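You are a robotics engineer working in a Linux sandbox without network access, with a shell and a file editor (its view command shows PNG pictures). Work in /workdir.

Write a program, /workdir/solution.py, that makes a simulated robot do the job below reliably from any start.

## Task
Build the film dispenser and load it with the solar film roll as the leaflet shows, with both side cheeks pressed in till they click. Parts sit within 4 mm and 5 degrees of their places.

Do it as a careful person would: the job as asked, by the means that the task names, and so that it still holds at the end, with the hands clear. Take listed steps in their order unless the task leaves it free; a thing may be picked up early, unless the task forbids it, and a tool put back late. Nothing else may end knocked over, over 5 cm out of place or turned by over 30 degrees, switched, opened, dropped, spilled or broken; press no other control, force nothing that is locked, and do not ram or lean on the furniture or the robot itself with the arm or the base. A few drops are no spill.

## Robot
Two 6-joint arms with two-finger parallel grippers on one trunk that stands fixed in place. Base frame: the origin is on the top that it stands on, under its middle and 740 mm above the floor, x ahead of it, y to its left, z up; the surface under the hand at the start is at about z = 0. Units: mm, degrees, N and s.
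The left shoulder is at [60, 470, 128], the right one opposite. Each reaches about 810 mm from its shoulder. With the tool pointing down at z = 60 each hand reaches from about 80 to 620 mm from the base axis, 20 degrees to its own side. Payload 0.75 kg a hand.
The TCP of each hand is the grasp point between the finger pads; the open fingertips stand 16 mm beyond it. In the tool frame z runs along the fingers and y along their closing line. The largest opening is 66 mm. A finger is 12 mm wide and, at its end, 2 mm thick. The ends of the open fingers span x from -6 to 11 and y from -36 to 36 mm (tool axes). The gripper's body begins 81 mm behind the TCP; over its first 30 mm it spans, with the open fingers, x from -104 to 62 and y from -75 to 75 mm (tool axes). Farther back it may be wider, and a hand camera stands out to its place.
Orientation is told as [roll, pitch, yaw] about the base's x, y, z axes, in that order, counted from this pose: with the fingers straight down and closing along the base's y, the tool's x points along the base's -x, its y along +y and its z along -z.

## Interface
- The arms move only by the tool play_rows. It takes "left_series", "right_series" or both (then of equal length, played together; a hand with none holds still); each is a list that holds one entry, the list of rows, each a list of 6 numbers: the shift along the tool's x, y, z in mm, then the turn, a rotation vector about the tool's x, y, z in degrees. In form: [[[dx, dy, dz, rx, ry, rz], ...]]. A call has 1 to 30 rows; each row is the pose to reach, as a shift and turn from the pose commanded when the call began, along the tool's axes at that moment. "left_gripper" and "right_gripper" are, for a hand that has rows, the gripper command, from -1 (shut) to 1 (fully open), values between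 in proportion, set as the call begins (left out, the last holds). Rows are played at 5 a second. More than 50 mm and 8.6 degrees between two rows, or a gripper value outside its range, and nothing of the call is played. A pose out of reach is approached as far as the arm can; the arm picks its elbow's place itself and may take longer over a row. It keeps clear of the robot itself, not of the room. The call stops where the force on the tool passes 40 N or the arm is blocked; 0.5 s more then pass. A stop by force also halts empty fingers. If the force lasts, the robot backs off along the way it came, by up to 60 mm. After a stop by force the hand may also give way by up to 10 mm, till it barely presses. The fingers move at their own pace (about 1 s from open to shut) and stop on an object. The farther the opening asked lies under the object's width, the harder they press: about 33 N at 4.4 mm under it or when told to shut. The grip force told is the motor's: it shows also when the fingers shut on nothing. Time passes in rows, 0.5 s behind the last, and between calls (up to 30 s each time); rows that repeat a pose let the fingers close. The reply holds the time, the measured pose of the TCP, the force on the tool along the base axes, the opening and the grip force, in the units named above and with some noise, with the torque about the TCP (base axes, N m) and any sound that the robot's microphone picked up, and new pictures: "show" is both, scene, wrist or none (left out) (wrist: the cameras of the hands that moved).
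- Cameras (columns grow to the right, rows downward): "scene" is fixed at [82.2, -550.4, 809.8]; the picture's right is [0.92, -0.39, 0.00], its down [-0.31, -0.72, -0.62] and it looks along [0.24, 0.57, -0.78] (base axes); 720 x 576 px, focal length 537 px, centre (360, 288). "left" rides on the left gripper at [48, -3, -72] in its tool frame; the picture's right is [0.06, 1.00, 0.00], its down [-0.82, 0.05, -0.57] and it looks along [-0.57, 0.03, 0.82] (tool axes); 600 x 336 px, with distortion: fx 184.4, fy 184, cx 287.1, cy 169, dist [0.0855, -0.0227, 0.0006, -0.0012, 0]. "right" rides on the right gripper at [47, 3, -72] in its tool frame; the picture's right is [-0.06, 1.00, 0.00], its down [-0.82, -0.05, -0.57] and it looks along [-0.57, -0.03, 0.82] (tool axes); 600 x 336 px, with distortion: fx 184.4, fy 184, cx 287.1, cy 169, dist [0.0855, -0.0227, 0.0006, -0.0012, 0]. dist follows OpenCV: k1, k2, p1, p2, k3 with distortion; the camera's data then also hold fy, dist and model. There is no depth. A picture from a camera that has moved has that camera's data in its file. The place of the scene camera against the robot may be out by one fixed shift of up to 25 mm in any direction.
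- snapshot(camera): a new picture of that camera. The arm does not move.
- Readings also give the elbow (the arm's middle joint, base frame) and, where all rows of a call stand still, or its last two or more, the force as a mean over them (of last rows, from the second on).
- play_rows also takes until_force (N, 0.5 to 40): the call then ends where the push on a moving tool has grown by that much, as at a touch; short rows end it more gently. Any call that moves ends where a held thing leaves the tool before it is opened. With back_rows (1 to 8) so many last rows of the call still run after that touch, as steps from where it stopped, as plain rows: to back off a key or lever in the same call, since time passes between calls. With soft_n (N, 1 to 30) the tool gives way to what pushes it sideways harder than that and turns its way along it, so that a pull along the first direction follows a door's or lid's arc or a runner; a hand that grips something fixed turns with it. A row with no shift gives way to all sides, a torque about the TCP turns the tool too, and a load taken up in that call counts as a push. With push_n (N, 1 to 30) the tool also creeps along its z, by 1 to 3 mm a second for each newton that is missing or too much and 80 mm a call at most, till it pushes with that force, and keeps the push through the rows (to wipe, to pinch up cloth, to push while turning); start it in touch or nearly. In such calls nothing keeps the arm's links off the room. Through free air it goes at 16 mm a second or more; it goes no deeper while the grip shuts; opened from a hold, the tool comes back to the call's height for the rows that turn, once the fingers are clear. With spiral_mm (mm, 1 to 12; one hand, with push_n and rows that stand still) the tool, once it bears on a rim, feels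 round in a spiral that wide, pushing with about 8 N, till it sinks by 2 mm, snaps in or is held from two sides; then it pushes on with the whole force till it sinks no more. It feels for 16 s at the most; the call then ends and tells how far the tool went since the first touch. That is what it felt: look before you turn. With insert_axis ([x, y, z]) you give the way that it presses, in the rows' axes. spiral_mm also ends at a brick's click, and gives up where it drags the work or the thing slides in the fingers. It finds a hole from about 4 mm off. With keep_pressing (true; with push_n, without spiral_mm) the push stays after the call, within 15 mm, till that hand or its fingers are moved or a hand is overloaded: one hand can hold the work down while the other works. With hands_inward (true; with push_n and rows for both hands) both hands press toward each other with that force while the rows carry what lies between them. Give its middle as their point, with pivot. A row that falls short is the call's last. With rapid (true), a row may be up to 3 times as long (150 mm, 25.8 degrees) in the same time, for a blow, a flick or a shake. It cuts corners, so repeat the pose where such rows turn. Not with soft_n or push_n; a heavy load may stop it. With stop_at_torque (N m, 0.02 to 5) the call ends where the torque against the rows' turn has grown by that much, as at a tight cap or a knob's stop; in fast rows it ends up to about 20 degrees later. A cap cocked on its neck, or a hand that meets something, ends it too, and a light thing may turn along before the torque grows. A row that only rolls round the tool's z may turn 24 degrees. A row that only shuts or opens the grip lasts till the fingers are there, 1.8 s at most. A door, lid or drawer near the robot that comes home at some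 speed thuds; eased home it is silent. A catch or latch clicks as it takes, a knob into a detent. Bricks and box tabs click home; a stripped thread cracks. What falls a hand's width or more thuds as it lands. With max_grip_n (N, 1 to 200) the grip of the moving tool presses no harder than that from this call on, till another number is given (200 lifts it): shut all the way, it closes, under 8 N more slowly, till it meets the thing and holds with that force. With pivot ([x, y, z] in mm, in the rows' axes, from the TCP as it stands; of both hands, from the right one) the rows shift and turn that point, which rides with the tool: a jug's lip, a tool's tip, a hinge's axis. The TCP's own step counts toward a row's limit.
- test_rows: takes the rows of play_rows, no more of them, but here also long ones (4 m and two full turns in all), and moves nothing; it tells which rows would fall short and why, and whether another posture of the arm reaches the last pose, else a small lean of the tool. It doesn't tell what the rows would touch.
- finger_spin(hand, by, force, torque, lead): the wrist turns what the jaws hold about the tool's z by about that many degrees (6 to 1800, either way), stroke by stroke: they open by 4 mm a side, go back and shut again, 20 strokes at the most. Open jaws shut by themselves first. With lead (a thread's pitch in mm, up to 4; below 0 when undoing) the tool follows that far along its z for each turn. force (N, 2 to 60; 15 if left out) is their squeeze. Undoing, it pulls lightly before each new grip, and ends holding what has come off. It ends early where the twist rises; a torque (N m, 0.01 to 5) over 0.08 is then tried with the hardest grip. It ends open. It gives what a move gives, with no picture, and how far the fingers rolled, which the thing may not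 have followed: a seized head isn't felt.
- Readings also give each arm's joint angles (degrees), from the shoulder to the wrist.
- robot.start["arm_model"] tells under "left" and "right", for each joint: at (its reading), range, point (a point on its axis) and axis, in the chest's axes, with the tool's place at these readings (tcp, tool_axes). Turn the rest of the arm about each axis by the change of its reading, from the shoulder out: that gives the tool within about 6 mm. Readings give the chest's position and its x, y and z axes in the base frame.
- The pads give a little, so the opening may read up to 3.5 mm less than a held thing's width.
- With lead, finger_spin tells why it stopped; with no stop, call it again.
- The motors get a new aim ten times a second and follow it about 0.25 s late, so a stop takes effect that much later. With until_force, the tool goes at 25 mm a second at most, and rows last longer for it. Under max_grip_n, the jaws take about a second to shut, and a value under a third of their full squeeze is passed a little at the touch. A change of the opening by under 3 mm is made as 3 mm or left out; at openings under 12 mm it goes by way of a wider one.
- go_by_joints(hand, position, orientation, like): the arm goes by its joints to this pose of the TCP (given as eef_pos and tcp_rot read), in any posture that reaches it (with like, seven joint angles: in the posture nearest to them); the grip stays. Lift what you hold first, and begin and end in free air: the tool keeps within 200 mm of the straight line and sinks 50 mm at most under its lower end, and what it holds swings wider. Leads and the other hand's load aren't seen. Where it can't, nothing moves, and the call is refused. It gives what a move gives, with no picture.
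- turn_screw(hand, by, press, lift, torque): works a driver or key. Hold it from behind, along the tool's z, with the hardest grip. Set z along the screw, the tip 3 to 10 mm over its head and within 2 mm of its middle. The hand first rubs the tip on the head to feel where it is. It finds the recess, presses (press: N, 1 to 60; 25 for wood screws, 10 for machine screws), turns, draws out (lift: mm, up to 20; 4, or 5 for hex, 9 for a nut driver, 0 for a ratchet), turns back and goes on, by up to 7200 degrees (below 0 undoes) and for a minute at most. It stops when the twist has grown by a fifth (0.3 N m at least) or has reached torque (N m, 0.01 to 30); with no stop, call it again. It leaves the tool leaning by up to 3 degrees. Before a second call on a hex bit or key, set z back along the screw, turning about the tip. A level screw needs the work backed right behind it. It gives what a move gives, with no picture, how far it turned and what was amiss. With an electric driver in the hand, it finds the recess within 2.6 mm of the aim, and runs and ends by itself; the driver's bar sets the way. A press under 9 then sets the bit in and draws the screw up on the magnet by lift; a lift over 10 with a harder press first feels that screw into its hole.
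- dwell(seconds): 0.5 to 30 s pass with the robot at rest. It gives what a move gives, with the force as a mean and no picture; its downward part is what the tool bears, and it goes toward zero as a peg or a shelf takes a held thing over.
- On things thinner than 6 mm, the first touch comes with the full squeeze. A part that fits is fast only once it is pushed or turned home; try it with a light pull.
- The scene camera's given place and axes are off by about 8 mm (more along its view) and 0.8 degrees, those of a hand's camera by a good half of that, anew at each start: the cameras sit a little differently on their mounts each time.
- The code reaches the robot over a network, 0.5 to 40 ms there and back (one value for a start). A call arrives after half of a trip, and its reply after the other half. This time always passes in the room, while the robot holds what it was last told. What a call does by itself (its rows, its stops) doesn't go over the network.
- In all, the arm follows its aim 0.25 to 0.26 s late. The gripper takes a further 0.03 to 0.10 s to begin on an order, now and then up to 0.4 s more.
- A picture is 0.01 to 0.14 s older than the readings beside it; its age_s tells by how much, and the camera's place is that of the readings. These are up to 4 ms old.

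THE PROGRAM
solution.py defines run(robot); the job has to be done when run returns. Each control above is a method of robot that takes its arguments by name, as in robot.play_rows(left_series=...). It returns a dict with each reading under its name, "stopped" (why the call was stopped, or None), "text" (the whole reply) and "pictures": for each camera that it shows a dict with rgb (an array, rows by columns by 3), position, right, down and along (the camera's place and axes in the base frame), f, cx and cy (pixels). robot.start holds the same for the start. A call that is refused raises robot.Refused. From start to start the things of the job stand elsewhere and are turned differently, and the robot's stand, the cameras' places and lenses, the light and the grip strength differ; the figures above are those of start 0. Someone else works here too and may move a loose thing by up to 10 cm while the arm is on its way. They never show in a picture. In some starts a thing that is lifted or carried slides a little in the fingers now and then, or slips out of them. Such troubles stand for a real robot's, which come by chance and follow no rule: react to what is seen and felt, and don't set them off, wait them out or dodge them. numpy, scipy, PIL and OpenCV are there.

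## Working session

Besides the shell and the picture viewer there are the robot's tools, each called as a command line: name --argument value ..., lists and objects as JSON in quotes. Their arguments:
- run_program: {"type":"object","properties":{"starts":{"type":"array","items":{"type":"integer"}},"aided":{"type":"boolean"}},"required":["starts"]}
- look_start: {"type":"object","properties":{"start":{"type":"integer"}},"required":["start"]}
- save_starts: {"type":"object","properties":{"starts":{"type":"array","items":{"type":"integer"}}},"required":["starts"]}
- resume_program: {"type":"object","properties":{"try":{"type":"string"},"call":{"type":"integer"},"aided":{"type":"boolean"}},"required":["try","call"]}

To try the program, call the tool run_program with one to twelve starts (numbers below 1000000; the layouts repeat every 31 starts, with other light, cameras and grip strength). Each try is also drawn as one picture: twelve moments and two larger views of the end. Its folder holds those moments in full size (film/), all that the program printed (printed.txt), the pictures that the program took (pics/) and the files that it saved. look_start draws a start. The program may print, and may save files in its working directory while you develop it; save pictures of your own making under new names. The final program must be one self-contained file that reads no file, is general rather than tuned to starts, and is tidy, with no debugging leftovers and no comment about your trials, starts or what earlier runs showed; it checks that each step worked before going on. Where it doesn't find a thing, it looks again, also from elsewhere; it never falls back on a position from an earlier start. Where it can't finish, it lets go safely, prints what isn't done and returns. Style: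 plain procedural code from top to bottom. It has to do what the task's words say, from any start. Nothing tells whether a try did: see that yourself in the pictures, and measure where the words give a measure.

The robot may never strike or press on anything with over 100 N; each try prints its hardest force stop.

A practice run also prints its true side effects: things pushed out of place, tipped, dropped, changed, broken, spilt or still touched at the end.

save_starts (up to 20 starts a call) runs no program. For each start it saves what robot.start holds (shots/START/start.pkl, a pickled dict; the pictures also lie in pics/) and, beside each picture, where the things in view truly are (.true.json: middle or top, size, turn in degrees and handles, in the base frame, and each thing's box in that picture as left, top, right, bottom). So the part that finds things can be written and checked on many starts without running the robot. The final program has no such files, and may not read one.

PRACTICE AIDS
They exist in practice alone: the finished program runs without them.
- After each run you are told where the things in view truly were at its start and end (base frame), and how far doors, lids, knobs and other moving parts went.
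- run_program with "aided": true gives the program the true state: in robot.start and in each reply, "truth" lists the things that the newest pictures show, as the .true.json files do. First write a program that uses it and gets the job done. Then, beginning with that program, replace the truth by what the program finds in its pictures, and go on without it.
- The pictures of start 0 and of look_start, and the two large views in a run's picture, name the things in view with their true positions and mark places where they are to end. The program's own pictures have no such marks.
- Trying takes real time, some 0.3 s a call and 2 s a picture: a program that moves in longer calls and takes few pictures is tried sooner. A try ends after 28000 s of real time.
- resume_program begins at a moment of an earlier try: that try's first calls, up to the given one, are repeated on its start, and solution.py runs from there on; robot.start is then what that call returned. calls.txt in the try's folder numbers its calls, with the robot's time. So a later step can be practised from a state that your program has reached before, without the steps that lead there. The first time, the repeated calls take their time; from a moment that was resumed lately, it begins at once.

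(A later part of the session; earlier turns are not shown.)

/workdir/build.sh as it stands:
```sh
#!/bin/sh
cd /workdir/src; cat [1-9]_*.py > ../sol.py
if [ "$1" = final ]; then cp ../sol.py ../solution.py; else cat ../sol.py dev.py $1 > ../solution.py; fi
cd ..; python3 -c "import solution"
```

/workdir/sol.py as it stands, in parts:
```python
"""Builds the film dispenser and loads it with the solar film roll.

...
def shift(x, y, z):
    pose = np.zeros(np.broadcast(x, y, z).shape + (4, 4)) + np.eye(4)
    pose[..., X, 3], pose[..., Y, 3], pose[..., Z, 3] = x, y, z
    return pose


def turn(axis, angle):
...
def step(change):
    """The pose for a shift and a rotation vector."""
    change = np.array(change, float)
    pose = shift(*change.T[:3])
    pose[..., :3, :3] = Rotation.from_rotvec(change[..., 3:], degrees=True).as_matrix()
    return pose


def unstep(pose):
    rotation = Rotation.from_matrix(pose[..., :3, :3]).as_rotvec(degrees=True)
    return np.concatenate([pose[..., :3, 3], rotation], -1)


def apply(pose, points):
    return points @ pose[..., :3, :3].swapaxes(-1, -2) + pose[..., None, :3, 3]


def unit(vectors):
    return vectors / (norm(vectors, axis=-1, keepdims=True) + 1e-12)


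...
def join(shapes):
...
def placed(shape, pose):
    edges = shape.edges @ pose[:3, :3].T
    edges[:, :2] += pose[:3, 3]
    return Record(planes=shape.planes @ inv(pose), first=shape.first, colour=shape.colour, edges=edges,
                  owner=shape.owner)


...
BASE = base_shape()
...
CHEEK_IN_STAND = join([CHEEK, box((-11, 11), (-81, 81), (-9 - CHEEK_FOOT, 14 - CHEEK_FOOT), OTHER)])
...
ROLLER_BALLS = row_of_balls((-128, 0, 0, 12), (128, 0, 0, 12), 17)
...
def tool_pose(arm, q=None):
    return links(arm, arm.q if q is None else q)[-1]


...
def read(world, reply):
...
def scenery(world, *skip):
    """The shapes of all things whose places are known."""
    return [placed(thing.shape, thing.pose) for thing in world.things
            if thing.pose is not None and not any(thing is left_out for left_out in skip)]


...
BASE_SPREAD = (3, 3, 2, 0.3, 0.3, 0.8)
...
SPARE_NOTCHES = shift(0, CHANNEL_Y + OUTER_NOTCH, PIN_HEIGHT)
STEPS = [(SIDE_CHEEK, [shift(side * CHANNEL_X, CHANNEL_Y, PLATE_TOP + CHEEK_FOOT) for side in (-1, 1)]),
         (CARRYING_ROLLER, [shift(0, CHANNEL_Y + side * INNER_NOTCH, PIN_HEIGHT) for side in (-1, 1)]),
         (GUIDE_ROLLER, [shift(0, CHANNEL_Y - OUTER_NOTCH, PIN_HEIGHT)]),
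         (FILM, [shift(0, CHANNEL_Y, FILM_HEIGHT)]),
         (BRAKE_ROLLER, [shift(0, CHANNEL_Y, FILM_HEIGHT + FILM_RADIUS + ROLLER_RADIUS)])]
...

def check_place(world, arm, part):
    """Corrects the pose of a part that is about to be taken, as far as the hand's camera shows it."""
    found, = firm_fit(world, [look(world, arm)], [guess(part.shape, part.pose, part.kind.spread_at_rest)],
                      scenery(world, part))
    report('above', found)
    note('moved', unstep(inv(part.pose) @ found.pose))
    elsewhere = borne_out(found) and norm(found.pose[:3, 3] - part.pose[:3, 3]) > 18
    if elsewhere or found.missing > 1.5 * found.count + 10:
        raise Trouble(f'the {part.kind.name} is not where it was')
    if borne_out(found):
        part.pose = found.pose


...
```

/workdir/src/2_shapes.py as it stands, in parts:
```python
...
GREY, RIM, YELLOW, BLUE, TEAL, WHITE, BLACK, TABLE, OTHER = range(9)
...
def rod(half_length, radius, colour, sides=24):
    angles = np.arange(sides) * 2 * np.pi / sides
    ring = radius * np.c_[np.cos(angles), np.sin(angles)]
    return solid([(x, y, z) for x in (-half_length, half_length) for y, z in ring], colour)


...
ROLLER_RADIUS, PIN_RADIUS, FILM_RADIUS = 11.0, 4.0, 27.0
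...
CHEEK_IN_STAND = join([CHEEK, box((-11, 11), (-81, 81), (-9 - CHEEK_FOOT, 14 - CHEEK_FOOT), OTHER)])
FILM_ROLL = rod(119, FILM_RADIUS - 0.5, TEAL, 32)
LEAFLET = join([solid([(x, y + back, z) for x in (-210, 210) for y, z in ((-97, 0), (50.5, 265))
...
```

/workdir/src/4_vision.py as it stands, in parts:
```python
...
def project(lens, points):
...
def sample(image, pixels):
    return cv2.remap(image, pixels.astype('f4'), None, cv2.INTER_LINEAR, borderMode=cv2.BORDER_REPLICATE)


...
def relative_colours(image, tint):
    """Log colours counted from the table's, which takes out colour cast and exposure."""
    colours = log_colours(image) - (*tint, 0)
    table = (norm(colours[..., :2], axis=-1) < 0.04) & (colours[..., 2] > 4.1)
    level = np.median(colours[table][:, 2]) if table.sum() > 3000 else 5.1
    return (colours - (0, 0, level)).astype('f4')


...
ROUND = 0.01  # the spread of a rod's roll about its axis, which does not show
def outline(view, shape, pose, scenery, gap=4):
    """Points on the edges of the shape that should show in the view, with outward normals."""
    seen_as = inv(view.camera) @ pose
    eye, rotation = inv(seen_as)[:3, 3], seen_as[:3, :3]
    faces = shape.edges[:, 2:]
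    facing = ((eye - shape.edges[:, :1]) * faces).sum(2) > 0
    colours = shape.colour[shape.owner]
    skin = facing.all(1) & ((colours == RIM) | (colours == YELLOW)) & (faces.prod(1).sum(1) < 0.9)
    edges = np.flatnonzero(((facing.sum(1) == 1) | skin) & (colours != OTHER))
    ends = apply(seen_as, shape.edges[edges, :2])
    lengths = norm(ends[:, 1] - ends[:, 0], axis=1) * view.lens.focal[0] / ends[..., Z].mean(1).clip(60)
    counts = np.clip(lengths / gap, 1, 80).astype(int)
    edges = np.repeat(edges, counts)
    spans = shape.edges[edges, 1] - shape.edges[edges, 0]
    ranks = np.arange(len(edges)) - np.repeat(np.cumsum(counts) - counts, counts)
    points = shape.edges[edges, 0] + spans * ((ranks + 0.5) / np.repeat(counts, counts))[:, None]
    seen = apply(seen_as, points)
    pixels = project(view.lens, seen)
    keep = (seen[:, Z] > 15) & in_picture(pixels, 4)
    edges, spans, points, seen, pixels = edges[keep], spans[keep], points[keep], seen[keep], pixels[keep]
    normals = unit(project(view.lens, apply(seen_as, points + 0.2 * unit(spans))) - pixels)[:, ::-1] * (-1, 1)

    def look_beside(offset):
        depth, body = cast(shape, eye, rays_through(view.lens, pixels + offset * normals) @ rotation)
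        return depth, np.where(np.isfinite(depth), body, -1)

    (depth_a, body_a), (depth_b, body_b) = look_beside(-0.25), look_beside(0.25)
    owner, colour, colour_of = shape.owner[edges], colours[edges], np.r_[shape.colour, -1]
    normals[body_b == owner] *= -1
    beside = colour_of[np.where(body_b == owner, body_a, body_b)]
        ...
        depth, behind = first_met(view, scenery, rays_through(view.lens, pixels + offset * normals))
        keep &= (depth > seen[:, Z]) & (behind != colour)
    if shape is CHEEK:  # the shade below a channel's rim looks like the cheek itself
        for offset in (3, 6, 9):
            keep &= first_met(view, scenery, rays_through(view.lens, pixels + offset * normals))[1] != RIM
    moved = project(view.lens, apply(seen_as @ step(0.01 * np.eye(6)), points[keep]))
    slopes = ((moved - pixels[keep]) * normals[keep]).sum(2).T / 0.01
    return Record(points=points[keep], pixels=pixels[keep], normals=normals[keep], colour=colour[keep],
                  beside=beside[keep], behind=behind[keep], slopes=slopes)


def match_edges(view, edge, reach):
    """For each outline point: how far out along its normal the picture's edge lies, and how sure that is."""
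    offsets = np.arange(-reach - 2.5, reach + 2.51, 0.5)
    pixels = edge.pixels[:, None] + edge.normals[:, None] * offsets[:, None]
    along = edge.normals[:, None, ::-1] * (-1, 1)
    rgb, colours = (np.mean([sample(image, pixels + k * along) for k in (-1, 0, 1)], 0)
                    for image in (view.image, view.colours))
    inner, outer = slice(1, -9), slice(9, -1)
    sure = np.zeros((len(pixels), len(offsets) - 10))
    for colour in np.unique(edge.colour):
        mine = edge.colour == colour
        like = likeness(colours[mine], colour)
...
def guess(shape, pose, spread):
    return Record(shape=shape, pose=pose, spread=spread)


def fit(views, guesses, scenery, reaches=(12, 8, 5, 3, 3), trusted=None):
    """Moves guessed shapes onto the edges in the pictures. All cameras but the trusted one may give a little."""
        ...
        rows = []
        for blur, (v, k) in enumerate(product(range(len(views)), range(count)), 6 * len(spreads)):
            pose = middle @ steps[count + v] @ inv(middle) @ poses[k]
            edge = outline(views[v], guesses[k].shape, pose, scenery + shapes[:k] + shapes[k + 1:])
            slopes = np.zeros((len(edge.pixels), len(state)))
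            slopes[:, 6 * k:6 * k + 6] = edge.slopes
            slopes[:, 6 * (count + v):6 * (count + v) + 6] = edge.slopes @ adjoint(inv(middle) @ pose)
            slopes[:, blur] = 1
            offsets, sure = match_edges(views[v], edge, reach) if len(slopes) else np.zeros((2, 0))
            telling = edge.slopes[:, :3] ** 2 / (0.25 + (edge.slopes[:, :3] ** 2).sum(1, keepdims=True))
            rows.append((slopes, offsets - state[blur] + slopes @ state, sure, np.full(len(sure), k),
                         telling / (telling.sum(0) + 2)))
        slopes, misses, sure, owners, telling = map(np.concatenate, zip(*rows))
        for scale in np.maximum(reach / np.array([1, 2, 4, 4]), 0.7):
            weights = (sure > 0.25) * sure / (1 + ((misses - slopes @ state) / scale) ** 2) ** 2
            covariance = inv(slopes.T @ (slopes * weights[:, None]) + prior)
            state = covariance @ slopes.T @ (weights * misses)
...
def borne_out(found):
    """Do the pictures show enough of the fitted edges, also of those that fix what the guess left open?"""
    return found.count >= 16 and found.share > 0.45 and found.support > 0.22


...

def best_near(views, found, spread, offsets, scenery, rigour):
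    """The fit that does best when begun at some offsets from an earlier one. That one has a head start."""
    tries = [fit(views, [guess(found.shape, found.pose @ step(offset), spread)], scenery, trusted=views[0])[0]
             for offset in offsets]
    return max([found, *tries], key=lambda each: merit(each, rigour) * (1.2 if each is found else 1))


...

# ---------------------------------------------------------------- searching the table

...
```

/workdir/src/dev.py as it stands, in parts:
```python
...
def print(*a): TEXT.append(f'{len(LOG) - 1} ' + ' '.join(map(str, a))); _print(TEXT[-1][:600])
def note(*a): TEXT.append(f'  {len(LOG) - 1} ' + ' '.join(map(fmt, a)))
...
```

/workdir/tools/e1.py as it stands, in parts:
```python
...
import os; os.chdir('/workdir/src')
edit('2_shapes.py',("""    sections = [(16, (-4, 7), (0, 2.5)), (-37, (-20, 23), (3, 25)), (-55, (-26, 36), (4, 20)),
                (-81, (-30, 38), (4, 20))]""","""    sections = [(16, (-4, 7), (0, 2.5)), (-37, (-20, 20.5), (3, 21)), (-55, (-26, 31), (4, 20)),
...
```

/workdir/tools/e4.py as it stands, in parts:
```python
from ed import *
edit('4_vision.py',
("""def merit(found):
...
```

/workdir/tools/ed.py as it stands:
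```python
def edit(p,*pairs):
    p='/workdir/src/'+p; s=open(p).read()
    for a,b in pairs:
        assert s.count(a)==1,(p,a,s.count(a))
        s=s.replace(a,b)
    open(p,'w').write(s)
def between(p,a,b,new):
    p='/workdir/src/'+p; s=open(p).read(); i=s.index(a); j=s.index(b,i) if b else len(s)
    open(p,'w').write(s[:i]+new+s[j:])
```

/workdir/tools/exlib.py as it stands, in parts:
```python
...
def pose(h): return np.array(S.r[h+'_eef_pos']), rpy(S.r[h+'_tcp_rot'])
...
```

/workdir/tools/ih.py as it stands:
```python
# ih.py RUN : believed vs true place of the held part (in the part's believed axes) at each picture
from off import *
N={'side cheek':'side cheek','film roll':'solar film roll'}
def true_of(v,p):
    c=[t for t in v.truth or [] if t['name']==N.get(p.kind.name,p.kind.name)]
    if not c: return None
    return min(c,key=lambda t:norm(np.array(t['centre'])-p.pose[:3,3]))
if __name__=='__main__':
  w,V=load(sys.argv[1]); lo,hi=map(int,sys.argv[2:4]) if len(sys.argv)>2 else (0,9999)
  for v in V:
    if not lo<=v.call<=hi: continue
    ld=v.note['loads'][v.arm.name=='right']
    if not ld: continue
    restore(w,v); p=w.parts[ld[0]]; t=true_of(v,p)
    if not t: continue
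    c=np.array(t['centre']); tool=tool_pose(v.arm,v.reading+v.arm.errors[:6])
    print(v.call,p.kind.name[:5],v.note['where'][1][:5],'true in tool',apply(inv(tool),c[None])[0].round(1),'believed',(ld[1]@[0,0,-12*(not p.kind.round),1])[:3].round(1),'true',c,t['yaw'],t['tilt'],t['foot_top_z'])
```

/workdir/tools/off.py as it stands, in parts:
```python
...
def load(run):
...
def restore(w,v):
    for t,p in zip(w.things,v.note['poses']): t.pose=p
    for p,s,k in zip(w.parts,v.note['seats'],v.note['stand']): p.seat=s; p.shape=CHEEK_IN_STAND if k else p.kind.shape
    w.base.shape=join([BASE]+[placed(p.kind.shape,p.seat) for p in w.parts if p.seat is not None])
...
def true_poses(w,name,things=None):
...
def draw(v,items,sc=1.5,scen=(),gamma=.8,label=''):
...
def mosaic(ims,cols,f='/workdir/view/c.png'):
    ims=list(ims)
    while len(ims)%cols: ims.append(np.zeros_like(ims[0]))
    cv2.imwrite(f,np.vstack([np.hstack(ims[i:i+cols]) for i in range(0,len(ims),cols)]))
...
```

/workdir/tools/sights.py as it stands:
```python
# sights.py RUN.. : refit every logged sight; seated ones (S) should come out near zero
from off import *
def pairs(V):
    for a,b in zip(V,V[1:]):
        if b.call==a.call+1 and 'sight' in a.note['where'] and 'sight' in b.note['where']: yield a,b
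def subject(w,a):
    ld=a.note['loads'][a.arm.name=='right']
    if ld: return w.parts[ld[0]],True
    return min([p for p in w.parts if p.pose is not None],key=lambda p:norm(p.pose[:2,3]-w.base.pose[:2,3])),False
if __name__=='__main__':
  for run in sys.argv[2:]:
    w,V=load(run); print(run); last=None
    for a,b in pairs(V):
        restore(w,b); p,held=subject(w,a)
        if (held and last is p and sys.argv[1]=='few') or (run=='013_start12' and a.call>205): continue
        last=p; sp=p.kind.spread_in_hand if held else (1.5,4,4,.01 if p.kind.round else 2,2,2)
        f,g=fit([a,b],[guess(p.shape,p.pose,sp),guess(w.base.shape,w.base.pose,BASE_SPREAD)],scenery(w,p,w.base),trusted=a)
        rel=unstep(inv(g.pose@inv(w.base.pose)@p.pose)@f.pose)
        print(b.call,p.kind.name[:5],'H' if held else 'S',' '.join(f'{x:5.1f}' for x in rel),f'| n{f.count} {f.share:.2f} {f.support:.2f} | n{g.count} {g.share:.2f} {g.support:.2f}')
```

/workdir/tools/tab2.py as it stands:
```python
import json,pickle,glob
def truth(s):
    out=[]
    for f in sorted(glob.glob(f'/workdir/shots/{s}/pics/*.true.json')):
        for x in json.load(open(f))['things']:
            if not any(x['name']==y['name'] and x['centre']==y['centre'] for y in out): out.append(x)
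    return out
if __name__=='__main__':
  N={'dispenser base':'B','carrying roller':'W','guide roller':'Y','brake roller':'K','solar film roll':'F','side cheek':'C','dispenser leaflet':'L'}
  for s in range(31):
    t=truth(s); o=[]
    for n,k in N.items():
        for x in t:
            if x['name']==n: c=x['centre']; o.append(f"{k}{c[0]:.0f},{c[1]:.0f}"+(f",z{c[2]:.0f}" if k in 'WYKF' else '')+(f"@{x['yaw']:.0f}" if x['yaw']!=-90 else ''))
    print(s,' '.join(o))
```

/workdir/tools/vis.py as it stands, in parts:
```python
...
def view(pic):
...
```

```bash
cd /workdir/tools; cat > mkset.py <<'EOF'
# mkset.py RUN.. : cache the check_place views and the two-view sights of rods, with true poses
from sights import *
from ih import true_of
import copy
out=[]
def slim(v):
    u=copy.copy(v); u.arm=Record(name=v.arm.name,finger_margin=1.5,tint=v.arm.tint); u.note=None; u.truth=None; u.image=None; u.colours=None; return u
for run in sys.argv[1:]:
    w,V=load(run)
    for v in V:
        if 'check_place' not in v.note['where']: continue
        restore(w,v); tcp=tool_pose(v.arm,v.reading+v.arm.errors[:6])[:3,3]
        p=min([p for p in w.parts if p.pose is not None],key=lambda p:norm((p.pose[:3,3]-tcp)*(1,1,.1)) if not p.kind.round else norm(apply(inv(p.pose),tcp[None])[0]*(.2,1,.1)))
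        t=true_of(v,p)
        if not t: continue
        tp=shift(*t['centre'])@turn(Z,t['yaw'])
        if not p.kind.round: tp=tp@shift(0,0,12)
        if (inv(p.pose)@tp)[0,0]<0: tp=tp@turn(Z,180)
        out.append(Record(tag=f'{run[2:3]}_{run[9:]}:{v.call}',what='check',name=p.kind.name,stand=p.shape is CHEEK_IN_STAND,views=[slim(v)],pose=p.pose,true=tp,scen=scenery(w,p)))
    for a,b in pairs(V):
        restore(w,b); p,held=subject(w,a)
        if not p.kind.round: continue
        t=true_of(a,p) or true_of(b,p); tb=true_poses(w,'base',a.truth+b.truth)
        if not t or not tb: continue
        out.append(Record(tag=f'{run[2:3]}_{run[9:]}:{b.call}',what='held' if held else 'seated',name=p.kind.name,views=[slim(a),slim(b)],pose=p.pose,true=shift(*t['centre'])@turn(Z,t['yaw']),true_base=tb[0],base=w.base.pose,seats=[(q.kind.name,q.seat) for q in w.parts if q.seat is not None],scen=scenery(w,p,w.base)))
    print(run,len(out),flush=True)
pickle.dump(out,open('/workdir/view/set.pkl','wb'))
EOF
cat > cases.py <<'EOF'
from off import *
KINDS={k.name:k for k,_ in STEPS}
def cases(*what):
    S=[c for c in pickle.load(open('/workdir/view/set.pkl','rb')) if c.what in what]
    for c in S: c.kind=KINDS[c.name]; c.shape=CHEEK_IN_STAND if getattr(c,'stand',0) else c.kind.shape
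    return S
def ready(c):
    for v in c.views:
        v.image=cv2.GaussianBlur(v.rgb.astype('f4'),(0,0),.7); v.colours=relative_colours(v.image,v.arm.tint)
    if c.what!='check': c.base_shape=join([BASE]+[placed(KINDS[n].shape,s) for n,s in c.seats])
    return c
def done(c):
    for v in c.views: v.image=v.colours=None
EOF
time python3 mkset.py $(ls ../runs | grep 015_) 014_start12 014_start2; ls -la ../view/set.pkl; free -g
```

```text
               total        used        free      shared  buff/cache   available
Mem:               3           0           2           0           0           3
Swap:              0           0           0Traceback (most recent call last):
  File "/workdir/tools/mkset.py", line 21, in <module>
    restore(w,b); p,held=subject(w,a)
                         ~~~~~~~^^^^^
  File "/workdir/tools/sights.py", line 9, in subject
    return min([p for p in w.parts if p.pose is not None],key=lambda p:norm(p.pose[:2,3]-w.base.pose[:2,3])),False
           ~~~^^^^^^^^^^^^^^^^^^^^^^^^^^^^^^^^^^^^^^^^^^^^^^^^^^^^^^^^^^^^^^^^^^^^^^^^^^^^^^^^^^^^^^^^^^^^^^
ValueError: min() iterable argument is empty

real	0m4.449s
user	0m3.589s
sys	0m1.016s
ls: cannot access '../view/set.pkl': No such file or directory
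```

```bash
cd /workdir/tools; python3 - <<'EOF'
s=open('sights.py').read()
s=s.replace("""    if ld: return w.parts[ld[0]],True
    return min([p for p in w.parts if p.pose is not None],key=lambda p:norm(p.pose[:2,3]-w.base.pose[:2,3])),False""",
"""    if ld: w.last_held=w.parts[ld[0]],w.parts[ld[0]].pose; return w.parts[ld[0]],True
    p,pose=w.last_held
    p.pose=min([w.base.pose@s for k,ss in STEPS if k is p.kind for s in ss+[SPARE_NOTCHES]*(k.balls is ROLLER_BALLS)],key=lambda s:norm(s[:2,3]-pose[:2,3])+.01*abs(s[2,3]-pose[2,3]))
    return p,False""")
open('sights.py','w').write(s)
EOF
time python3 mkset.py $(ls ../runs | grep 015_) 014_start12 014_start2; ls -la ../view/set.pkl
```

```text
015_start0 59
015_start1 119
015_start10 171
015_start11 220
015_start3 264
015_start30 331
015_start4 406
015_start5 490
015_start6 580
015_start7 649
015_start8 698
015_start9 745
014_start12 764
014_start2 790
-rw-r--r-- 1 agent agent 751469946 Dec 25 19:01 ../view/set.pkl
real	0m43.557s
user	0m37.441s
sys	0m5.882s
```

```bash
cd /workdir/tools; cat > t1.py <<'EOF'
from cases import *
S=[c for c in cases('held','seated') if c.name=='film roll']
print([t for t in truth(5) if 'film' in t['name']])
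ims=[]; seen=set()
for c in S:
    k=(c.tag.split(':')[0],c.what)
    if k in seen or c.what=='seated': continue
    seen.add(k); ready(c); v=c.views[1]
    im=draw(v,[],2.2,gamma=.8,label=c.tag); u=(project(v.lens,apply(inv(v.camera),c.pose[None,:3,3]))[0]*2.2).astype(int); W,H=470,470
    x=np.clip(u[0]-W//2,0,im.shape[1]-W); y=np.clip(u[1]-H//2,0,im.shape[0]-H); im=im[y:y+H,x:x+W].copy(); cv2.putText(im,c.tag,(4,14),0,.5,(0,0,255)); ims.append(im); done(c)
mosaic(ims[:12],4)
EOF
python3 t1.py
```

```text
[{'name': 'solar film roll', 'centre': [126.0, -153.0, 27.0], 'size': [238.0, 54.0, 54.0], 'yaw': 108.0, 'tilt': 0, 'foot_top_z': [0.0, 54.0]}]
```

View /workdir/view/c.png

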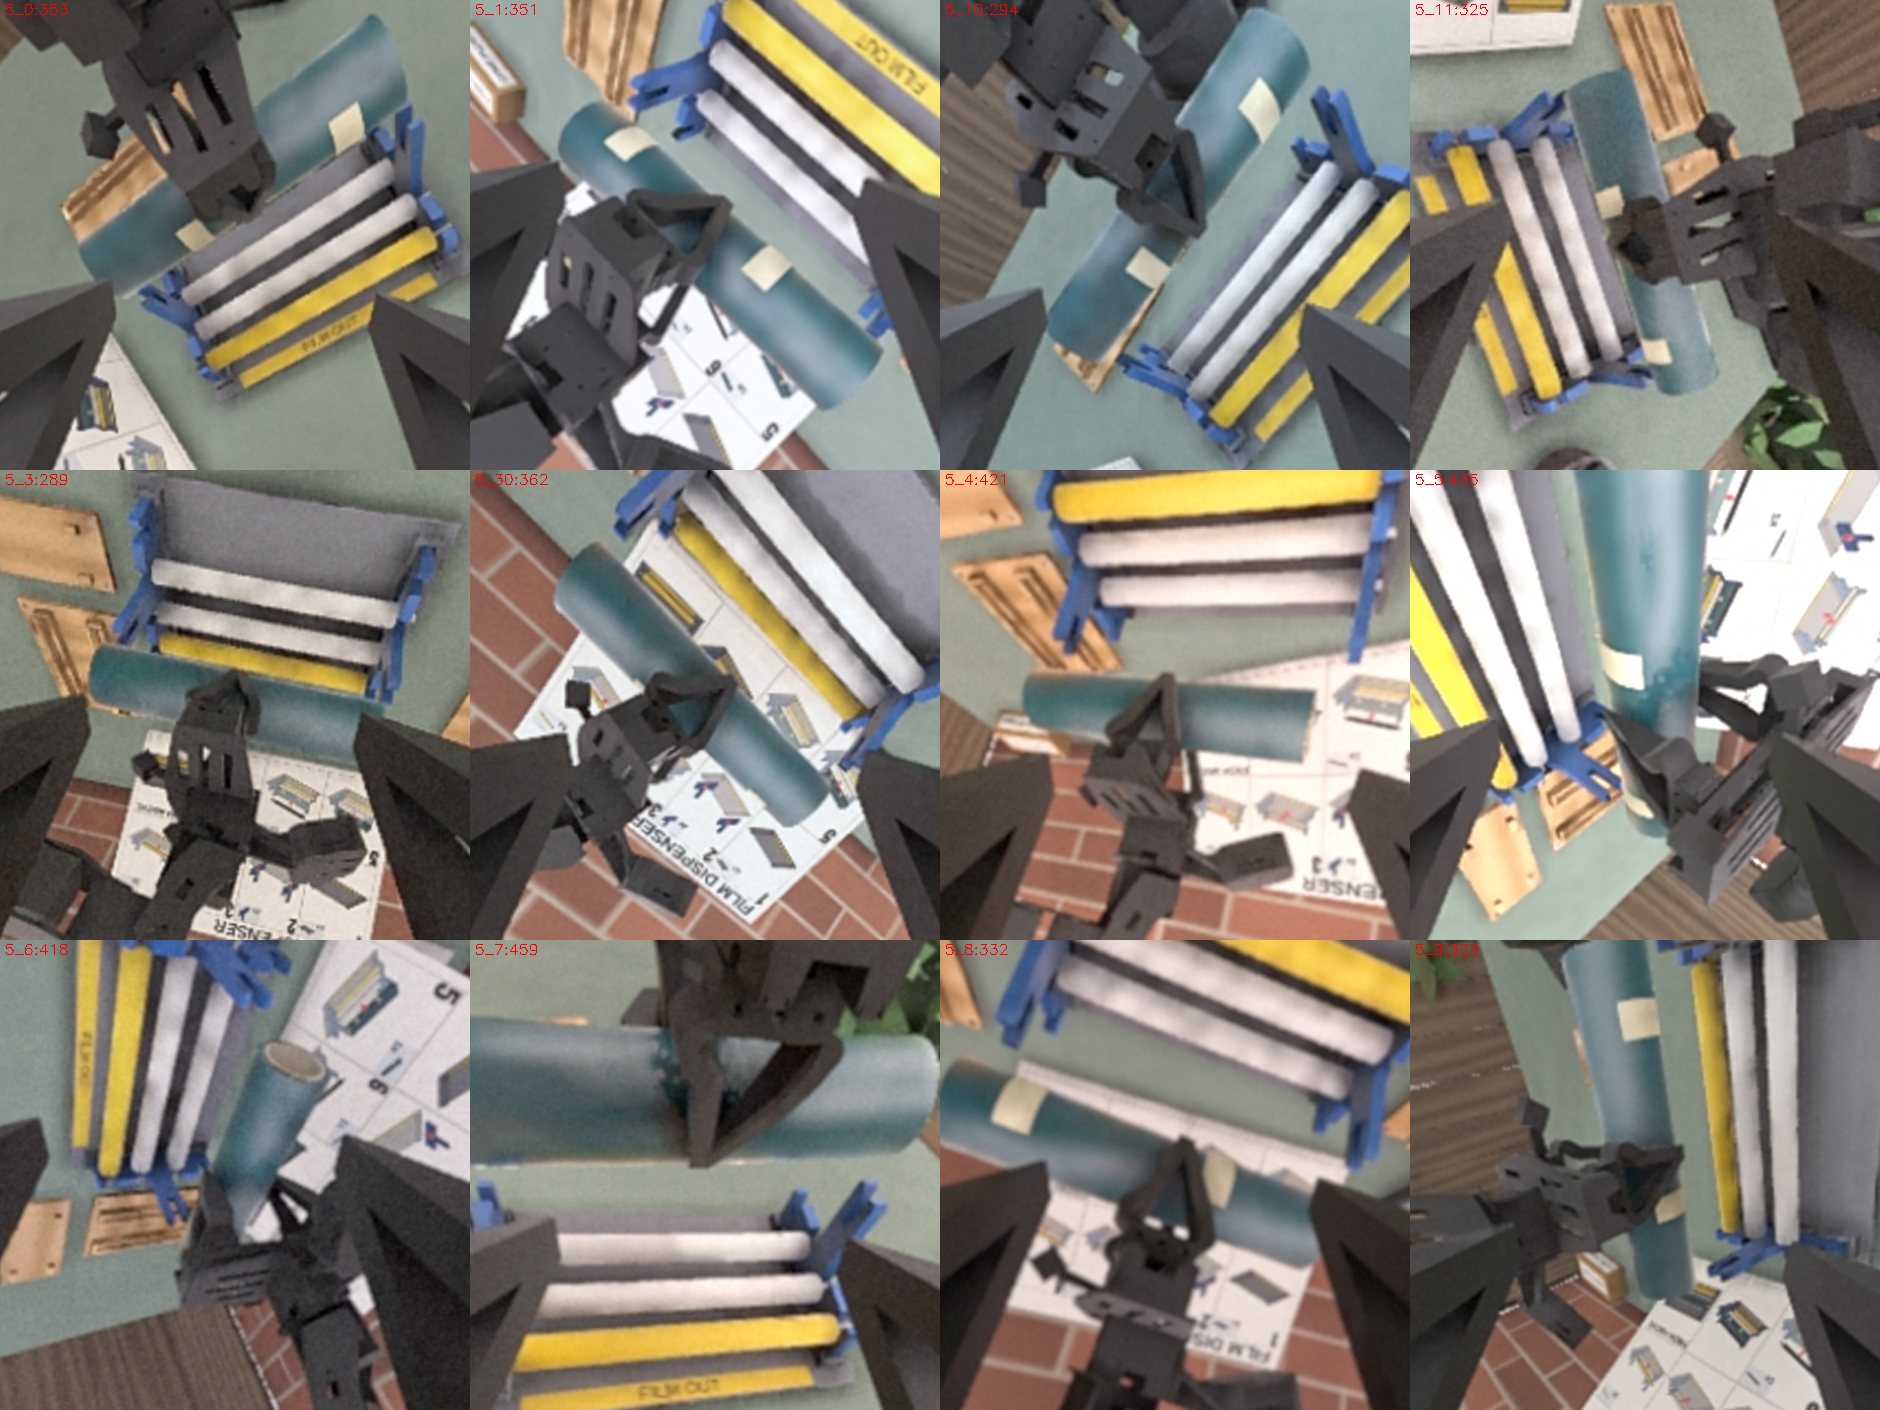

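```bash
cd /workdir/tools; python3 - <<'EOF'
from ed import *
edit('2_shapes.py',("FILM_ROLL = rod(119, FILM_RADIUS - 0.5, TEAL, 32)","FILM_ROLL = join([rod(119, FILM_RADIUS - 0.5, TEAL, 32), rod(119.2, FILM_RADIUS - 0.6, OTHER, 32)])"))
edit('4_vision.py',("skin = facing.all(1) & ((colours == RIM) | (colours == YELLOW)) & (faces.prod(1).sum(1) < 0.9)","skin = facing.all(1) & np.isin(colours, (RIM, YELLOW, TEAL)) & (faces.prod(1).sum(1) < 0.9)"))
EOF
cd ..; ./build.sh; cd tools; cat > t2.py <<'EOF'
from cases import *
from multiprocessing import Pool
def profile(view,shape,pose,scen):
    edge=outline(view,placed(shape,np.diag([2.2,1,1,1])),pose,scen)
    if not len(edge.pixels): return np.zeros((0,12))
    rate=norm(project(view.lens,apply(inv(view.camera)@pose@shift(1,0,0),edge.points))-edge.pixels,axis=1)
    offs=np.arange(-4,7.1,1.0); px=edge.pixels[:,None]+edge.normals[:,None]*offs[:,None]; al=edge.normals[:,None,::-1]*(-1,1)
    col=np.mean([sample(view.colours,px+k*al) for k in(-1.5,0,1.5)],0)
    r,s=match_edges(view,edge,2)
    return edge.points[:,0],rate,col,r,s,edge.points[:,1]
def job(i):
    c=ready(S[i])
    if c.what=='check':
        f,=fit(c.views,[guess(c.shape,c.true,(4,5,3,ROUND,1,2))],c.scen,trusted=c.views[0]); sc=c.scen; x=(inv(c.true)@f.pose)[0,3]
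    else:
        p=c.pose; x=unstep(inv(p)@c.base@inv(c.true_base@turn(Z,unstep(inv(c.true_base)@c.base)[5]))@c.true)[0]; p=p@shift(x,0,0)
        f,g=fit(c.views,[guess(c.shape,p,c.kind.spread_in_hand),guess(c.base_shape,c.base,BASE_SPREAD)],c.scen,trusted=c.views[0]); sc=c.scen+[placed(g.shape,g.pose)]; x=(inv(p)@f.pose)[0,3]
    out=(c.tag,c.what,c.name,f,x,[profile(v,c.shape,f.pose,sc) for v in c.views]); done(c); f.shape=None; return out
S=[c for c in cases('check','held') if c.kind.round]
with Pool(2) as P: R=P.map(job,range(len(S)),8)
pickle.dump(R,open('/workdir/view/prof.pkl','wb'))
EOF
export OMP_NUM_THREADS=1 OPENBLAS_NUM_THREADS=1; time python3 t2.py; cat > t3.py <<'EOF'
from cases import *
R=pickle.load(open('/workdir/view/prof.pkl','rb'))
for what,vi in(('check',0),('held',0),('held',1)):
  for name in KINDS:
    P=[r[5][vi] for r in R if r[1]==what and r[2]==name and len(r[5][vi])==6]
    if not P: continue
    x,rate,col,r,s=[np.concatenate([p[i] for p in P]) for i in range(5)]
    d=norm((col[:,2:]-col[:,:-2])*(1.5,1.5,1),axis=2)   # offsets -3..6
    c0=d[:,2:5].max(1); c1=d[:,7:].max(1); wide=norm((col[:,0]-col[:,7])*(1.5,1.5,1),axis=1)
    for lab,m in(('in ',abs(x)<112),('far',(abs(x)<112)&(rate<.6)),('out',(abs(x)>145)&(abs(x)<240)&(rate>.15))):
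        if m.sum(): print(what,vi,name[:5],lab,m.sum(),'c0',np.percentile(c0[m],[2,10,50,75,90]),'wide',np.percentile(wide[m],[2,10,50,75,90]),'peak %.2f'%((c0>.08)&(c0>2*c1))[m].mean(),'sure %.2f'%((s>.25)&(abs(r)<1.5))[m].mean(),'flat %.2f'%(np.maximum(c0,wide*.7)<.06)[m].mean())
EOF
python3 t3.py
```

```text
check 0 carry in  3927 c0 [0.15 0.29 0.49 0.6  0.72] wide [0.24 0.46 0.75 0.89 1.03] peak 0.93 sure 0.93 flat 0.01
check 0 carry far 760 c0 [0.13 0.22 0.37 0.45 0.56] wide [0.2  0.34 0.55 0.67 0.82] peak 0.93 sure 0.95 flat 0.00
check 0 carry out 1711 c0 [0.01 0.01 0.01 0.02 0.04] wide [0.   0.01 0.02 0.03 0.1 ] peak 0.02 sure 0.01 flat 0.88
check 0 guide in  4044 c0 [0.16 0.28 0.43 0.55 0.66] wide [0.29 0.59 1.01 1.27 1.47] peak 0.90 sure 0.89 flat 0.01
check 0 guide far 801 c0 [0.04 0.2  0.35 0.43 0.63] wide [0.06 0.37 0.74 0.92 1.11] peak 0.83 sure 0.75 flat 0.02
check 0 guide out 1858 c0 [0.   0.01 0.01 0.02 0.03] wide [0.   0.01 0.02 0.02 0.06] peak 0.03 sure 0.00 flat 0.92
check 0 film  in  1335 c0 [0.06 0.13 0.23 0.31 0.44] wide [0.11 0.19 0.41 0.63 0.83] peak 0.67 sure 0.89 flat 0.00
check 0 film  far 35 c0 [0.07 0.1  0.27 0.35 0.39] wide [0.16 0.18 0.46 0.61 0.69] peak 0.63 sure 0.86 flat 0.00
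check 0 film  out 626 c0 [0.   0.01 0.02 0.05 0.17] wide [0.   0.01 0.03 0.13 0.34] peak 0.09 sure 0.02 flat 0.66
check 0 brake in  6987 c0 [0.04 0.16 0.46 0.55 0.63] wide [0.08 0.38 0.86 0.99 1.08] peak 0.79 sure 0.69 flat 0.02
check 0 brake far 2065 c0 [0.06 0.16 0.35 0.44 0.54] wide [0.1  0.33 0.66 0.8  0.92] peak 0.74 sure 0.58 flat 0.01
check 0 brake out 2761 c0 [0.   0.01 0.02 0.03 0.09] wide [0.   0.01 0.02 0.06 0.19] peak 0.07 sure 0.05 flat 0.78
held 0 carry in  3601 c0 [0.11 0.2  0.42 0.83 1.02] wide [0.19 0.3  0.63 1.32 1.55] peak 0.88 sure 0.97 flat 0.00
held 0 carry far 1049 c0 [0.2  0.26 0.68 0.93 1.02] wide [0.3  0.41 1.08 1.46 1.57] peak 0.89 sure 0.97 flat 0.00
held 0 carry out 809 c0 [0.01 0.01 0.06 0.11 0.23] wide [0.01 0.01 0.08 0.24 0.5 ] peak 0.12 sure 0.03 flat 0.42
held 0 guide in  1885 c0 [0.26 0.37 0.61 0.79 1.01] wide [0.57 0.83 1.33 1.67 1.95] peak 0.88 sure 0.92 flat 0.00
held 0 guide far 338 c0 [0.26 0.41 0.6  0.71 0.82] wide [0.62 0.84 1.1  1.24 1.49] peak 0.95 sure 0.97 flat 0.00
held 0 guide out 1023 c0 [0.   0.01 0.07 0.15 0.29] wide [0.   0.01 0.12 0.32 0.55] peak 0.15 sure 0.02 flat 0.35
held 0 brake in  2244 c0 [0.08 0.17 0.47 0.62 0.81] wide [0.15 0.35 0.83 1.04 1.35] peak 0.71 sure 0.80 flat 0.00
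held 0 brake far 627 c0 [0.06 0.1  0.23 0.41 0.67] wide [0.11 0.22 0.43 0.74 1.12] peak 0.58 sure 0.60 flat 0.01
held 0 brake out 791 c0 [0.   0.01 0.05 0.11 0.24] wide [0.   0.01 0.06 0.18 0.41] peak 0.11 sure 0.11 flat 0.44
held 1 carry in  4660 c0 [0.07 0.11 0.3  0.46 0.7 ] wide [0.13 0.22 0.46 0.72 1.17] peak 0.73 sure 0.77 flat 0.01
held 1 carry far 1447 c0 [0.09 0.14 0.41 0.63 0.88] wide [0.17 0.26 0.63 1.05 1.47] peak 0.77 sure 0.82 flat 0.00
held 1 carry out 2586 c0 [0.01 0.01 0.06 0.15 0.32] wide [0.01 0.01 0.14 0.34 0.62] peak 0.14 sure 0.02 flat 0.36
held 1 guide in  2629 c0 [0.38 0.47 0.65 0.75 0.86] wide [0.74 1.01 1.35 1.55 1.73] peak 0.75 sure 0.74 flat 0.00
held 1 guide far 667 c0 [0.33 0.45 0.61 0.71 0.84] wide [0.63 0.93 1.33 1.51 1.67] peak 0.64 sure 0.72 flat 0.00
held 1 guide out 1380 c0 [0.   0.01 0.05 0.14 0.28] wide [0.01 0.01 0.11 0.3  0.53] peak 0.16 sure 0.00 flat 0.41
held 1 film  in  2817 c0 [0.12 0.2  0.36 0.49 0.6 ] wide [0.21 0.35 0.66 0.89 1.09] peak 0.61 sure 0.83 flat 0.00
held 1 film  far 1009 c0 [0.12 0.2  0.38 0.53 0.67] wide [0.2  0.33 0.67 0.95 1.23] peak 0.53 sure 0.85 flat 0.00
held 1 film  out 2183 c0 [0.   0.01 0.03 0.15 0.33] wide [0.   0.01 0.06 0.29 0.51] peak 0.15 sure 0.03 flat 0.52
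held 1 brake in  2969 c0 [0.19 0.43 0.7  0.87 1.  ] wide [0.35 0.7  1.14 1.35 1.54] peak 0.79 sure 0.89 flat 0.00
held 1 brake far 691 c0 [0.21 0.43 0.64 0.83 1.01] wide [0.3  0.67 1.14 1.31 1.55] peak 0.75 sure 0.92 flat 0.00
held 1 brake out 1607 c0 [0.   0.01 0.03 0.15 0.33] wide [0.   0.01 0.07 0.26 0.51] peak 0.16 sure 0.02 flat 0.50
real	1m0.899s
user	1m55.532s
sys	0m2.384s
```

```bash
cd /workdir/tools; cat > t4.py <<'EOF'
from cases import *
R=pickle.load(open('/workdir/view/prof.pkl','rb'))
D=np.arange(-120,121,5)
def scores(P,W,mode):
    x,e=[],[]
    for p in P:
        if len(p)!=6: continue
        X,rate,col,r,s,_=p
        wide=norm((col[:,1]-col[:,7]),axis=1)
        sure=(s>.25)&(abs(r)<1.5); flat=wide<.06
        wt=np.minimum(rate/.5,1) if mode else 1
        x.append(X); e.append((sure*1.-W*flat)*wt)
    if not x: return None
    x,e=np.concatenate(x),np.concatenate(e)
    return (abs(x-D[:,None])<120)@e
for W,mode in((1,0),(1,1),(.6,0),(.6,1)):
  print('W',W,'mode',mode)
  for what in('check','held'):
    Sx=[(r,scores(r[5],W,mode)) for r in R if r[1]==what]; Sx=[(r,s) for r,s in Sx if s is not None and borne_out(r[3]) or s is not None and r[3].share>.45]
    i0=len(D)//2
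    false=np.array([s[abs(D)>=20].max()-s[i0] for r,s in Sx])
    print(what,len(Sx),'false gain pct',np.percentile(false,[50,90,97,99,100]),[Sx[i][0][0] for i in np.argsort(-false)[:4]])
    for thr in(4,6):
        print('   thr',thr,'detect',{d:round(np.mean([(s.max()-s[list(D).index(d)]>thr) for r,s in Sx]),2) for d in(-90,-60,-40,-25,25,40,60,90)})
EOF
python3 t4.py | sed 's/np.float64//g'
```

```text
W 1 mode 0
check 308 false gain pct [ 3.  5.  8. 10. 17.] ['5_6:354', '5_4:517', '5_30:293', '5_6:215']
   thr 4 detect {-90: (0.96), -60: (0.86), -40: (0.73), -25: (0.66), 25: (0.28), 40: (0.68), 60: (0.92), 90: (0.98)}
   thr 6 detect {-90: (0.94), -60: (0.81), -40: (0.69), -25: (0.55), 25: (0.2), 40: (0.43), 60: (0.87), 90: (0.97)}
held 290 false gain pct [-2.    5.    9.   10.11 16.  ] ['5_6:807', '5_6:823', '5_5:405', '5_6:363']
   thr 4 detect {-90: (0.97), -60: (0.97), -40: (0.95), -25: (0.89), 25: (0.57), 40: (0.75), 60: (0.85), 90: (0.98)}
   thr 6 detect {-90: (0.97), -60: (0.94), -40: (0.94), -25: (0.78), 25: (0.37), 40: (0.69), 60: (0.8), 90: (0.96)}
W 1 mode 1
check 308 false gain pct [2.   3.74 4.   4.77 5.2 ] ['5_6:354', '5_4:407', '5_30:348', '5_5:625']
   thr 4 detect {-90: (0.94), -60: (0.81), -40: (0.7), -25: (0.63), 25: (0.22), 40: (0.63), 60: (0.87), 90: (0.98)}
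   thr 6 detect {-90: (0.89), -60: (0.72), -40: (0.65), -25: (0.47), 25: (0.14), 40: (0.36), 60: (0.77), 90: (0.95)}
held 290 false gain pct [-2.    2.    3.    3.42  6.  ] ['4_12:215', '5_7:212', '5_5:405', '5_30:196']
   thr 4 detect {-90: (0.97), -60: (0.97), -40: (0.95), -25: (0.88), 25: (0.6), 40: (0.81), 60: (0.9), 90: (1.0)}
   thr 6 detect {-90: (0.97), -60: (0.94), -40: (0.93), -25: (0.74), 25: (0.37), 40: (0.71), 60: (0.87), 90: (0.98)}
W 0.6 mode 0
check 308 false gain pct [ 3.    5.58  9.   10.   17.  ] ['5_6:354', '5_4:517', '5_30:293', '5_5:625']
   thr 4 detect {-90: (0.95), -60: (0.82), -40: (0.71), -25: (0.67), 25: (0.26), 40: (0.44), 60: (0.88), 90: (0.97)}
   thr 6 detect {-90: (0.9), -60: (0.73), -40: (0.69), -25: (0.56), 25: (0.21), 40: (0.27), 60: (0.74), 90: (0.97)}
held 290 false gain pct [-1.6   5.82  9.4  11.33 17.6 ] ['5_6:823', '5_6:807', '5_6:770', '5_6:766']
   thr 4 detect {-90: (0.97), -60: (0.96), -40: (0.95), -25: (0.88), 25: (0.58), 40: (0.74), 60: (0.83), 90: (0.98)}
   thr 6 detect {-90: (0.97), -60: (0.95), -40: (0.92), -25: (0.76), 25: (0.34), 40: (0.67), 60: (0.8), 90: (0.91)}
W 0.6 mode 1
check 308 false gain pct [2.   3.89 4.24 4.83 5.73] ['5_5:625', '5_6:354', '5_4:407', '5_30:348']
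   thr 4 detect {-90: (0.9), -60: (0.75), -40: (0.69), -25: (0.63), 25: (0.21), 40: (0.4), 60: (0.76), 90: (0.97)}
   thr 6 detect {-90: (0.85), -60: (0.7), -40: (0.65), -25: (0.48), 25: (0.15), 40: (0.22), 60: (0.59), 90: (0.93)}
held 290 false gain pct [-2.    2.05  3.    3.45  6.  ] ['4_12:215', '5_5:405', '5_30:196', '5_6:449']
   thr 4 detect {-90: (0.97), -60: (0.95), -40: (0.95), -25: (0.87), 25: (0.59), 40: (0.79), 60: (0.88), 90: (0.99)}
   thr 6 detect {-90: (0.96), -60: (0.95), -40: (0.91), -25: (0.72), 25: (0.33), 40: (0.67), 60: (0.83), 90: (0.95)}
```

```bash
cd /workdir/tools; python3 - <<'EOF'
from ed import *
edit('4_vision.py',
("""    normals = unit(project(view.lens, apply(seen_as, points + 0.2 * unit(spans))) - pixels)[:, ::-1] * (-1, 1)
""","""    along = (project(view.lens, apply(seen_as, points + 0.2 * unit(spans))) - pixels) / 0.2
    normals = unit(along)[:, ::-1] * (-1, 1)
"""),
("""                  beside=beside[keep], behind=behind[keep], slopes=slopes)""",
"""                  beside=beside[keep], behind=behind[keep], slopes=slopes, scale=norm(along[keep], axis=1))"""),
("""    offsets = np.arange(-reach - 2.5, reach + 2.51, 0.5)
""","""    if not len(edge.pixels):
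        return np.zeros((2, 0))
    offsets = np.arange(-reach - 2.5, reach + 2.51, 0.5)
"""),
("match_edges(views[v], edge, reach) if len(slopes) else np.zeros((2, 0))","match_edges(views[v], edge, reach)"))
between('4_vision.py','def best_near','# ---------------------------------------------------------------- searching the table','''def slid_by(views, rod, scenery):
    """How far a rod lies off its pose along its own axis, going by where its flanks show and where all is blank."""
    shifts, scores = np.arange(-120, 121, 4), np.zeros(61)
    for view in views:
        edge = outline(view, placed(rod.shape, np.diag([2.2, 1, 1, 1])), rod.pose, scenery)
        if len(edge.pixels):
            offsets, sure = match_edges(view, edge, 2)
            inside, outside = sample(view.colours, edge.pixels + np.multiply.outer((-3, 3), edge.normals))
            evidence = 1.0 * ((sure > 0.25) & (abs(offsets) < 1.5)) - (norm(inside - outside, axis=1) < 0.06)
            scores += (abs(edge.points[:, X] - shifts[:, None]) < 120) @ (evidence * np.minimum(edge.scale, 0.7))
    gains = scores - scores[shifts == 0] - 0.01 * abs(shifts)
    rod.gain = gains.max()
    return shifts[gains.argmax()] if gains.max() > 3 else 0


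def firm_fit(world, views, guesses, scenery):
    """Like fit, trusting the first view. What fits badly is tried for nearby, and a rod along its axis."""
    def refit(found, offset, spread, others):
        return fit(views, [guess(found.shape, found.pose @ step(offset), spread)], others, trusted=views[0])[0]

    first, anew = fit(views, guesses, scenery, trusted=views[0]), []
    for item, found in zip(guesses, first):
        others = scenery + [placed(other.shape, other.pose) for other in first if other is not found]
        if not borne_out(found):
            wide = 3 * np.array(item.spread)
            offsets = world.random.normal(0, wide, (12, 6)) * np.linspace(0, 2, 12)[:, None] - found.change
            found = max(filter(borne_out, [refit(found, offset, wide, others) for offset in offsets]), key=merit,
                        default=found)
        slid = item.spread[3] == ROUND and slid_by(views, found, others)
        anew.append(refit(found, (slid, 0, 0, 0, 0, 0), item.spread, others) if slid else found)
    if all(found is before for found, before in zip(anew, first)):
        return first
    return fit(views, [guess(found.shape, found.pose, item.spread) for found, item in zip(anew, guesses)], scenery,
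               trusted=views[0])


''')
EOF
cd ..; ./build.sh; cd tools; cat > t5.py <<'EOF'
from cases import *
from multiprocessing import Pool
OFF=(0,-90,-50,-25,25,50,90)
def job(i):
    c=ready(S[i]); out=[]
    f0,=fit(c.views,[guess(c.shape,c.true,(4,5,3,ROUND,1,2))],c.scen,trusted=c.views[0])
    p=f0.pose@shift(-(inv(c.true)@f0.pose)[0,3]*.5,0,0); r=np.random.default_rng(i)
    for d in OFF:
        g=p@shift(d,0,0)@step(r.normal(0,1,6)*(2,1.5,1,0,.3,.4))
        f,=fit(c.views,[guess(c.shape,g,c.kind.spread_at_rest)],c.scen,trusted=c.views[0]); s=slid_by(c.views,f,c.scen)
        out.append((f.count,f.missing,f.support,f.gain,s,*unstep(inv(p)@f.pose)[:3]))
    h=norm((inv(p)@c.views[0].camera)[1:3,3]); done(c); return c.tag,c.name,h,np.array(out)
S=[c for c in cases('check') if c.kind.round]
with Pool(2) as P: R=P.map(job,range(len(S)),8)
pickle.dump(R,open('/workdir/view/prof.pkl','wb'))
EOF
export OMP_NUM_THREADS=1 OPENBLAS_NUM_THREADS=1; time python3 t5.py; cat > t6.py <<'EOF'
from cases import *
R=pickle.load(open('/workdir/view/prof.pkl','rb')); A=np.array([r[3] for r in R]); H=np.array([r[2] for r in R])
print('false gain',np.percentile(A[:,0,3],[50,90,97,99,100]),[(R[i][0],R[i][1][:3],A[i,0,3].round(1),A[i,0,4]) for i in np.argsort(-A[:,0,3])[:6]])
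m=A[:,0,1]-1.5*A[:,0,0]
print('missing rule',[(R[i][0],R[i][1][:3],round(H[i]),A[i,0,:3].round(1)) for i in np.argsort(-m)[:8]])
for lo,hi in((0,50),(50,85),(85,115),(115,300)):
    k=(H>=lo)&(H<hi)&(A[:,0,0]>15)
    for thr in(1.5,2,3): print(lo,hi,k.sum(),thr,((A[k,:,3]>thr)|(A[k,:,1]>1.5*A[k,:,0]+10)).mean(0))
print(np.percentile(abs(A[:,0,5:]),[50,90,99,100],axis=0))
EOF
python3 t6.py | sed 's/np.float64//g'
```

```text
false gain [ 1.05  1.79  2.4   6.13 13.5 ] [('5_6:188', 'car', (13.5), (120.0)), ('5_6:736', 'bra', (7.4), (100.0)), ('5_6:720', 'bra', (7.3), (120.0)), ('5_6:633', 'bra', (6.2), (-120.0)), ('5_6:654', 'bra', (6.1), (-120.0)), ('5_6:657', 'bra', (3.9), (-72.0))]
missing rule [('5_6:720', 'bra', 93, array([ 7., 93.,  0.])), ('5_6:654', 'bra', 79, array([17. , 98. ,  0.1])), ('5_11:149', 'car', 130, array([19., 95.,  0.])), ('5_6:742', 'bra', 65, array([12. , 83. ,  0.1])), ('5_11:155', 'car', 104, array([22., 98.,  0.])), ('5_6:736', 'bra', 80, array([ 7. , 70. ,  0.1])), ('5_6:633', 'bra', 64, array([22. , 89. ,  0.2])), ('5_6:188', 'car', 103, array([ 0., 52.,  0.]))]
0 50 22 1.5 [0.05 0.91 0.41 0.18 0.18 0.36 0.77]
0 50 22 2 [0.05 0.82 0.32 0.14 0.14 0.36 0.68]
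0 50 22 3 [0.05 0.73 0.23 0.05 0.05 0.18 0.64]
50 85 71 1.5 [0.21 0.92 0.68 0.49 0.3  0.7  1.  ]
50 85 71 2 [0.04 0.86 0.63 0.35 0.11 0.69 1.  ]
50 85 71 3 [0.04 0.77 0.56 0.25 0.06 0.45 0.99]
85 115 93 1.5 [0.19 0.86 0.66 0.49 0.38 0.86 0.98]
85 115 93 2 [0.06 0.81 0.6  0.25 0.24 0.75 0.98]
85 115 93 3 [0.01 0.75 0.53 0.17 0.06 0.55 0.95]
115 300 142 1.5 [0.32 0.99 0.94 0.87 0.39 0.89 0.99]
115 300 142 2 [0.11 0.98 0.91 0.73 0.18 0.85 0.99]
115 300 142 3 [0.05 0.98 0.89 0.62 0.09 0.68 0.99]
[[ 1.24  0.02  0.36]
 [ 3.43  0.33  1.23]
 [ 5.81  5.52  3.04]
 [ 8.25 13.99  4.31]]
real	0m59.474s
user	1m53.330s
sys	0m1.030s
```

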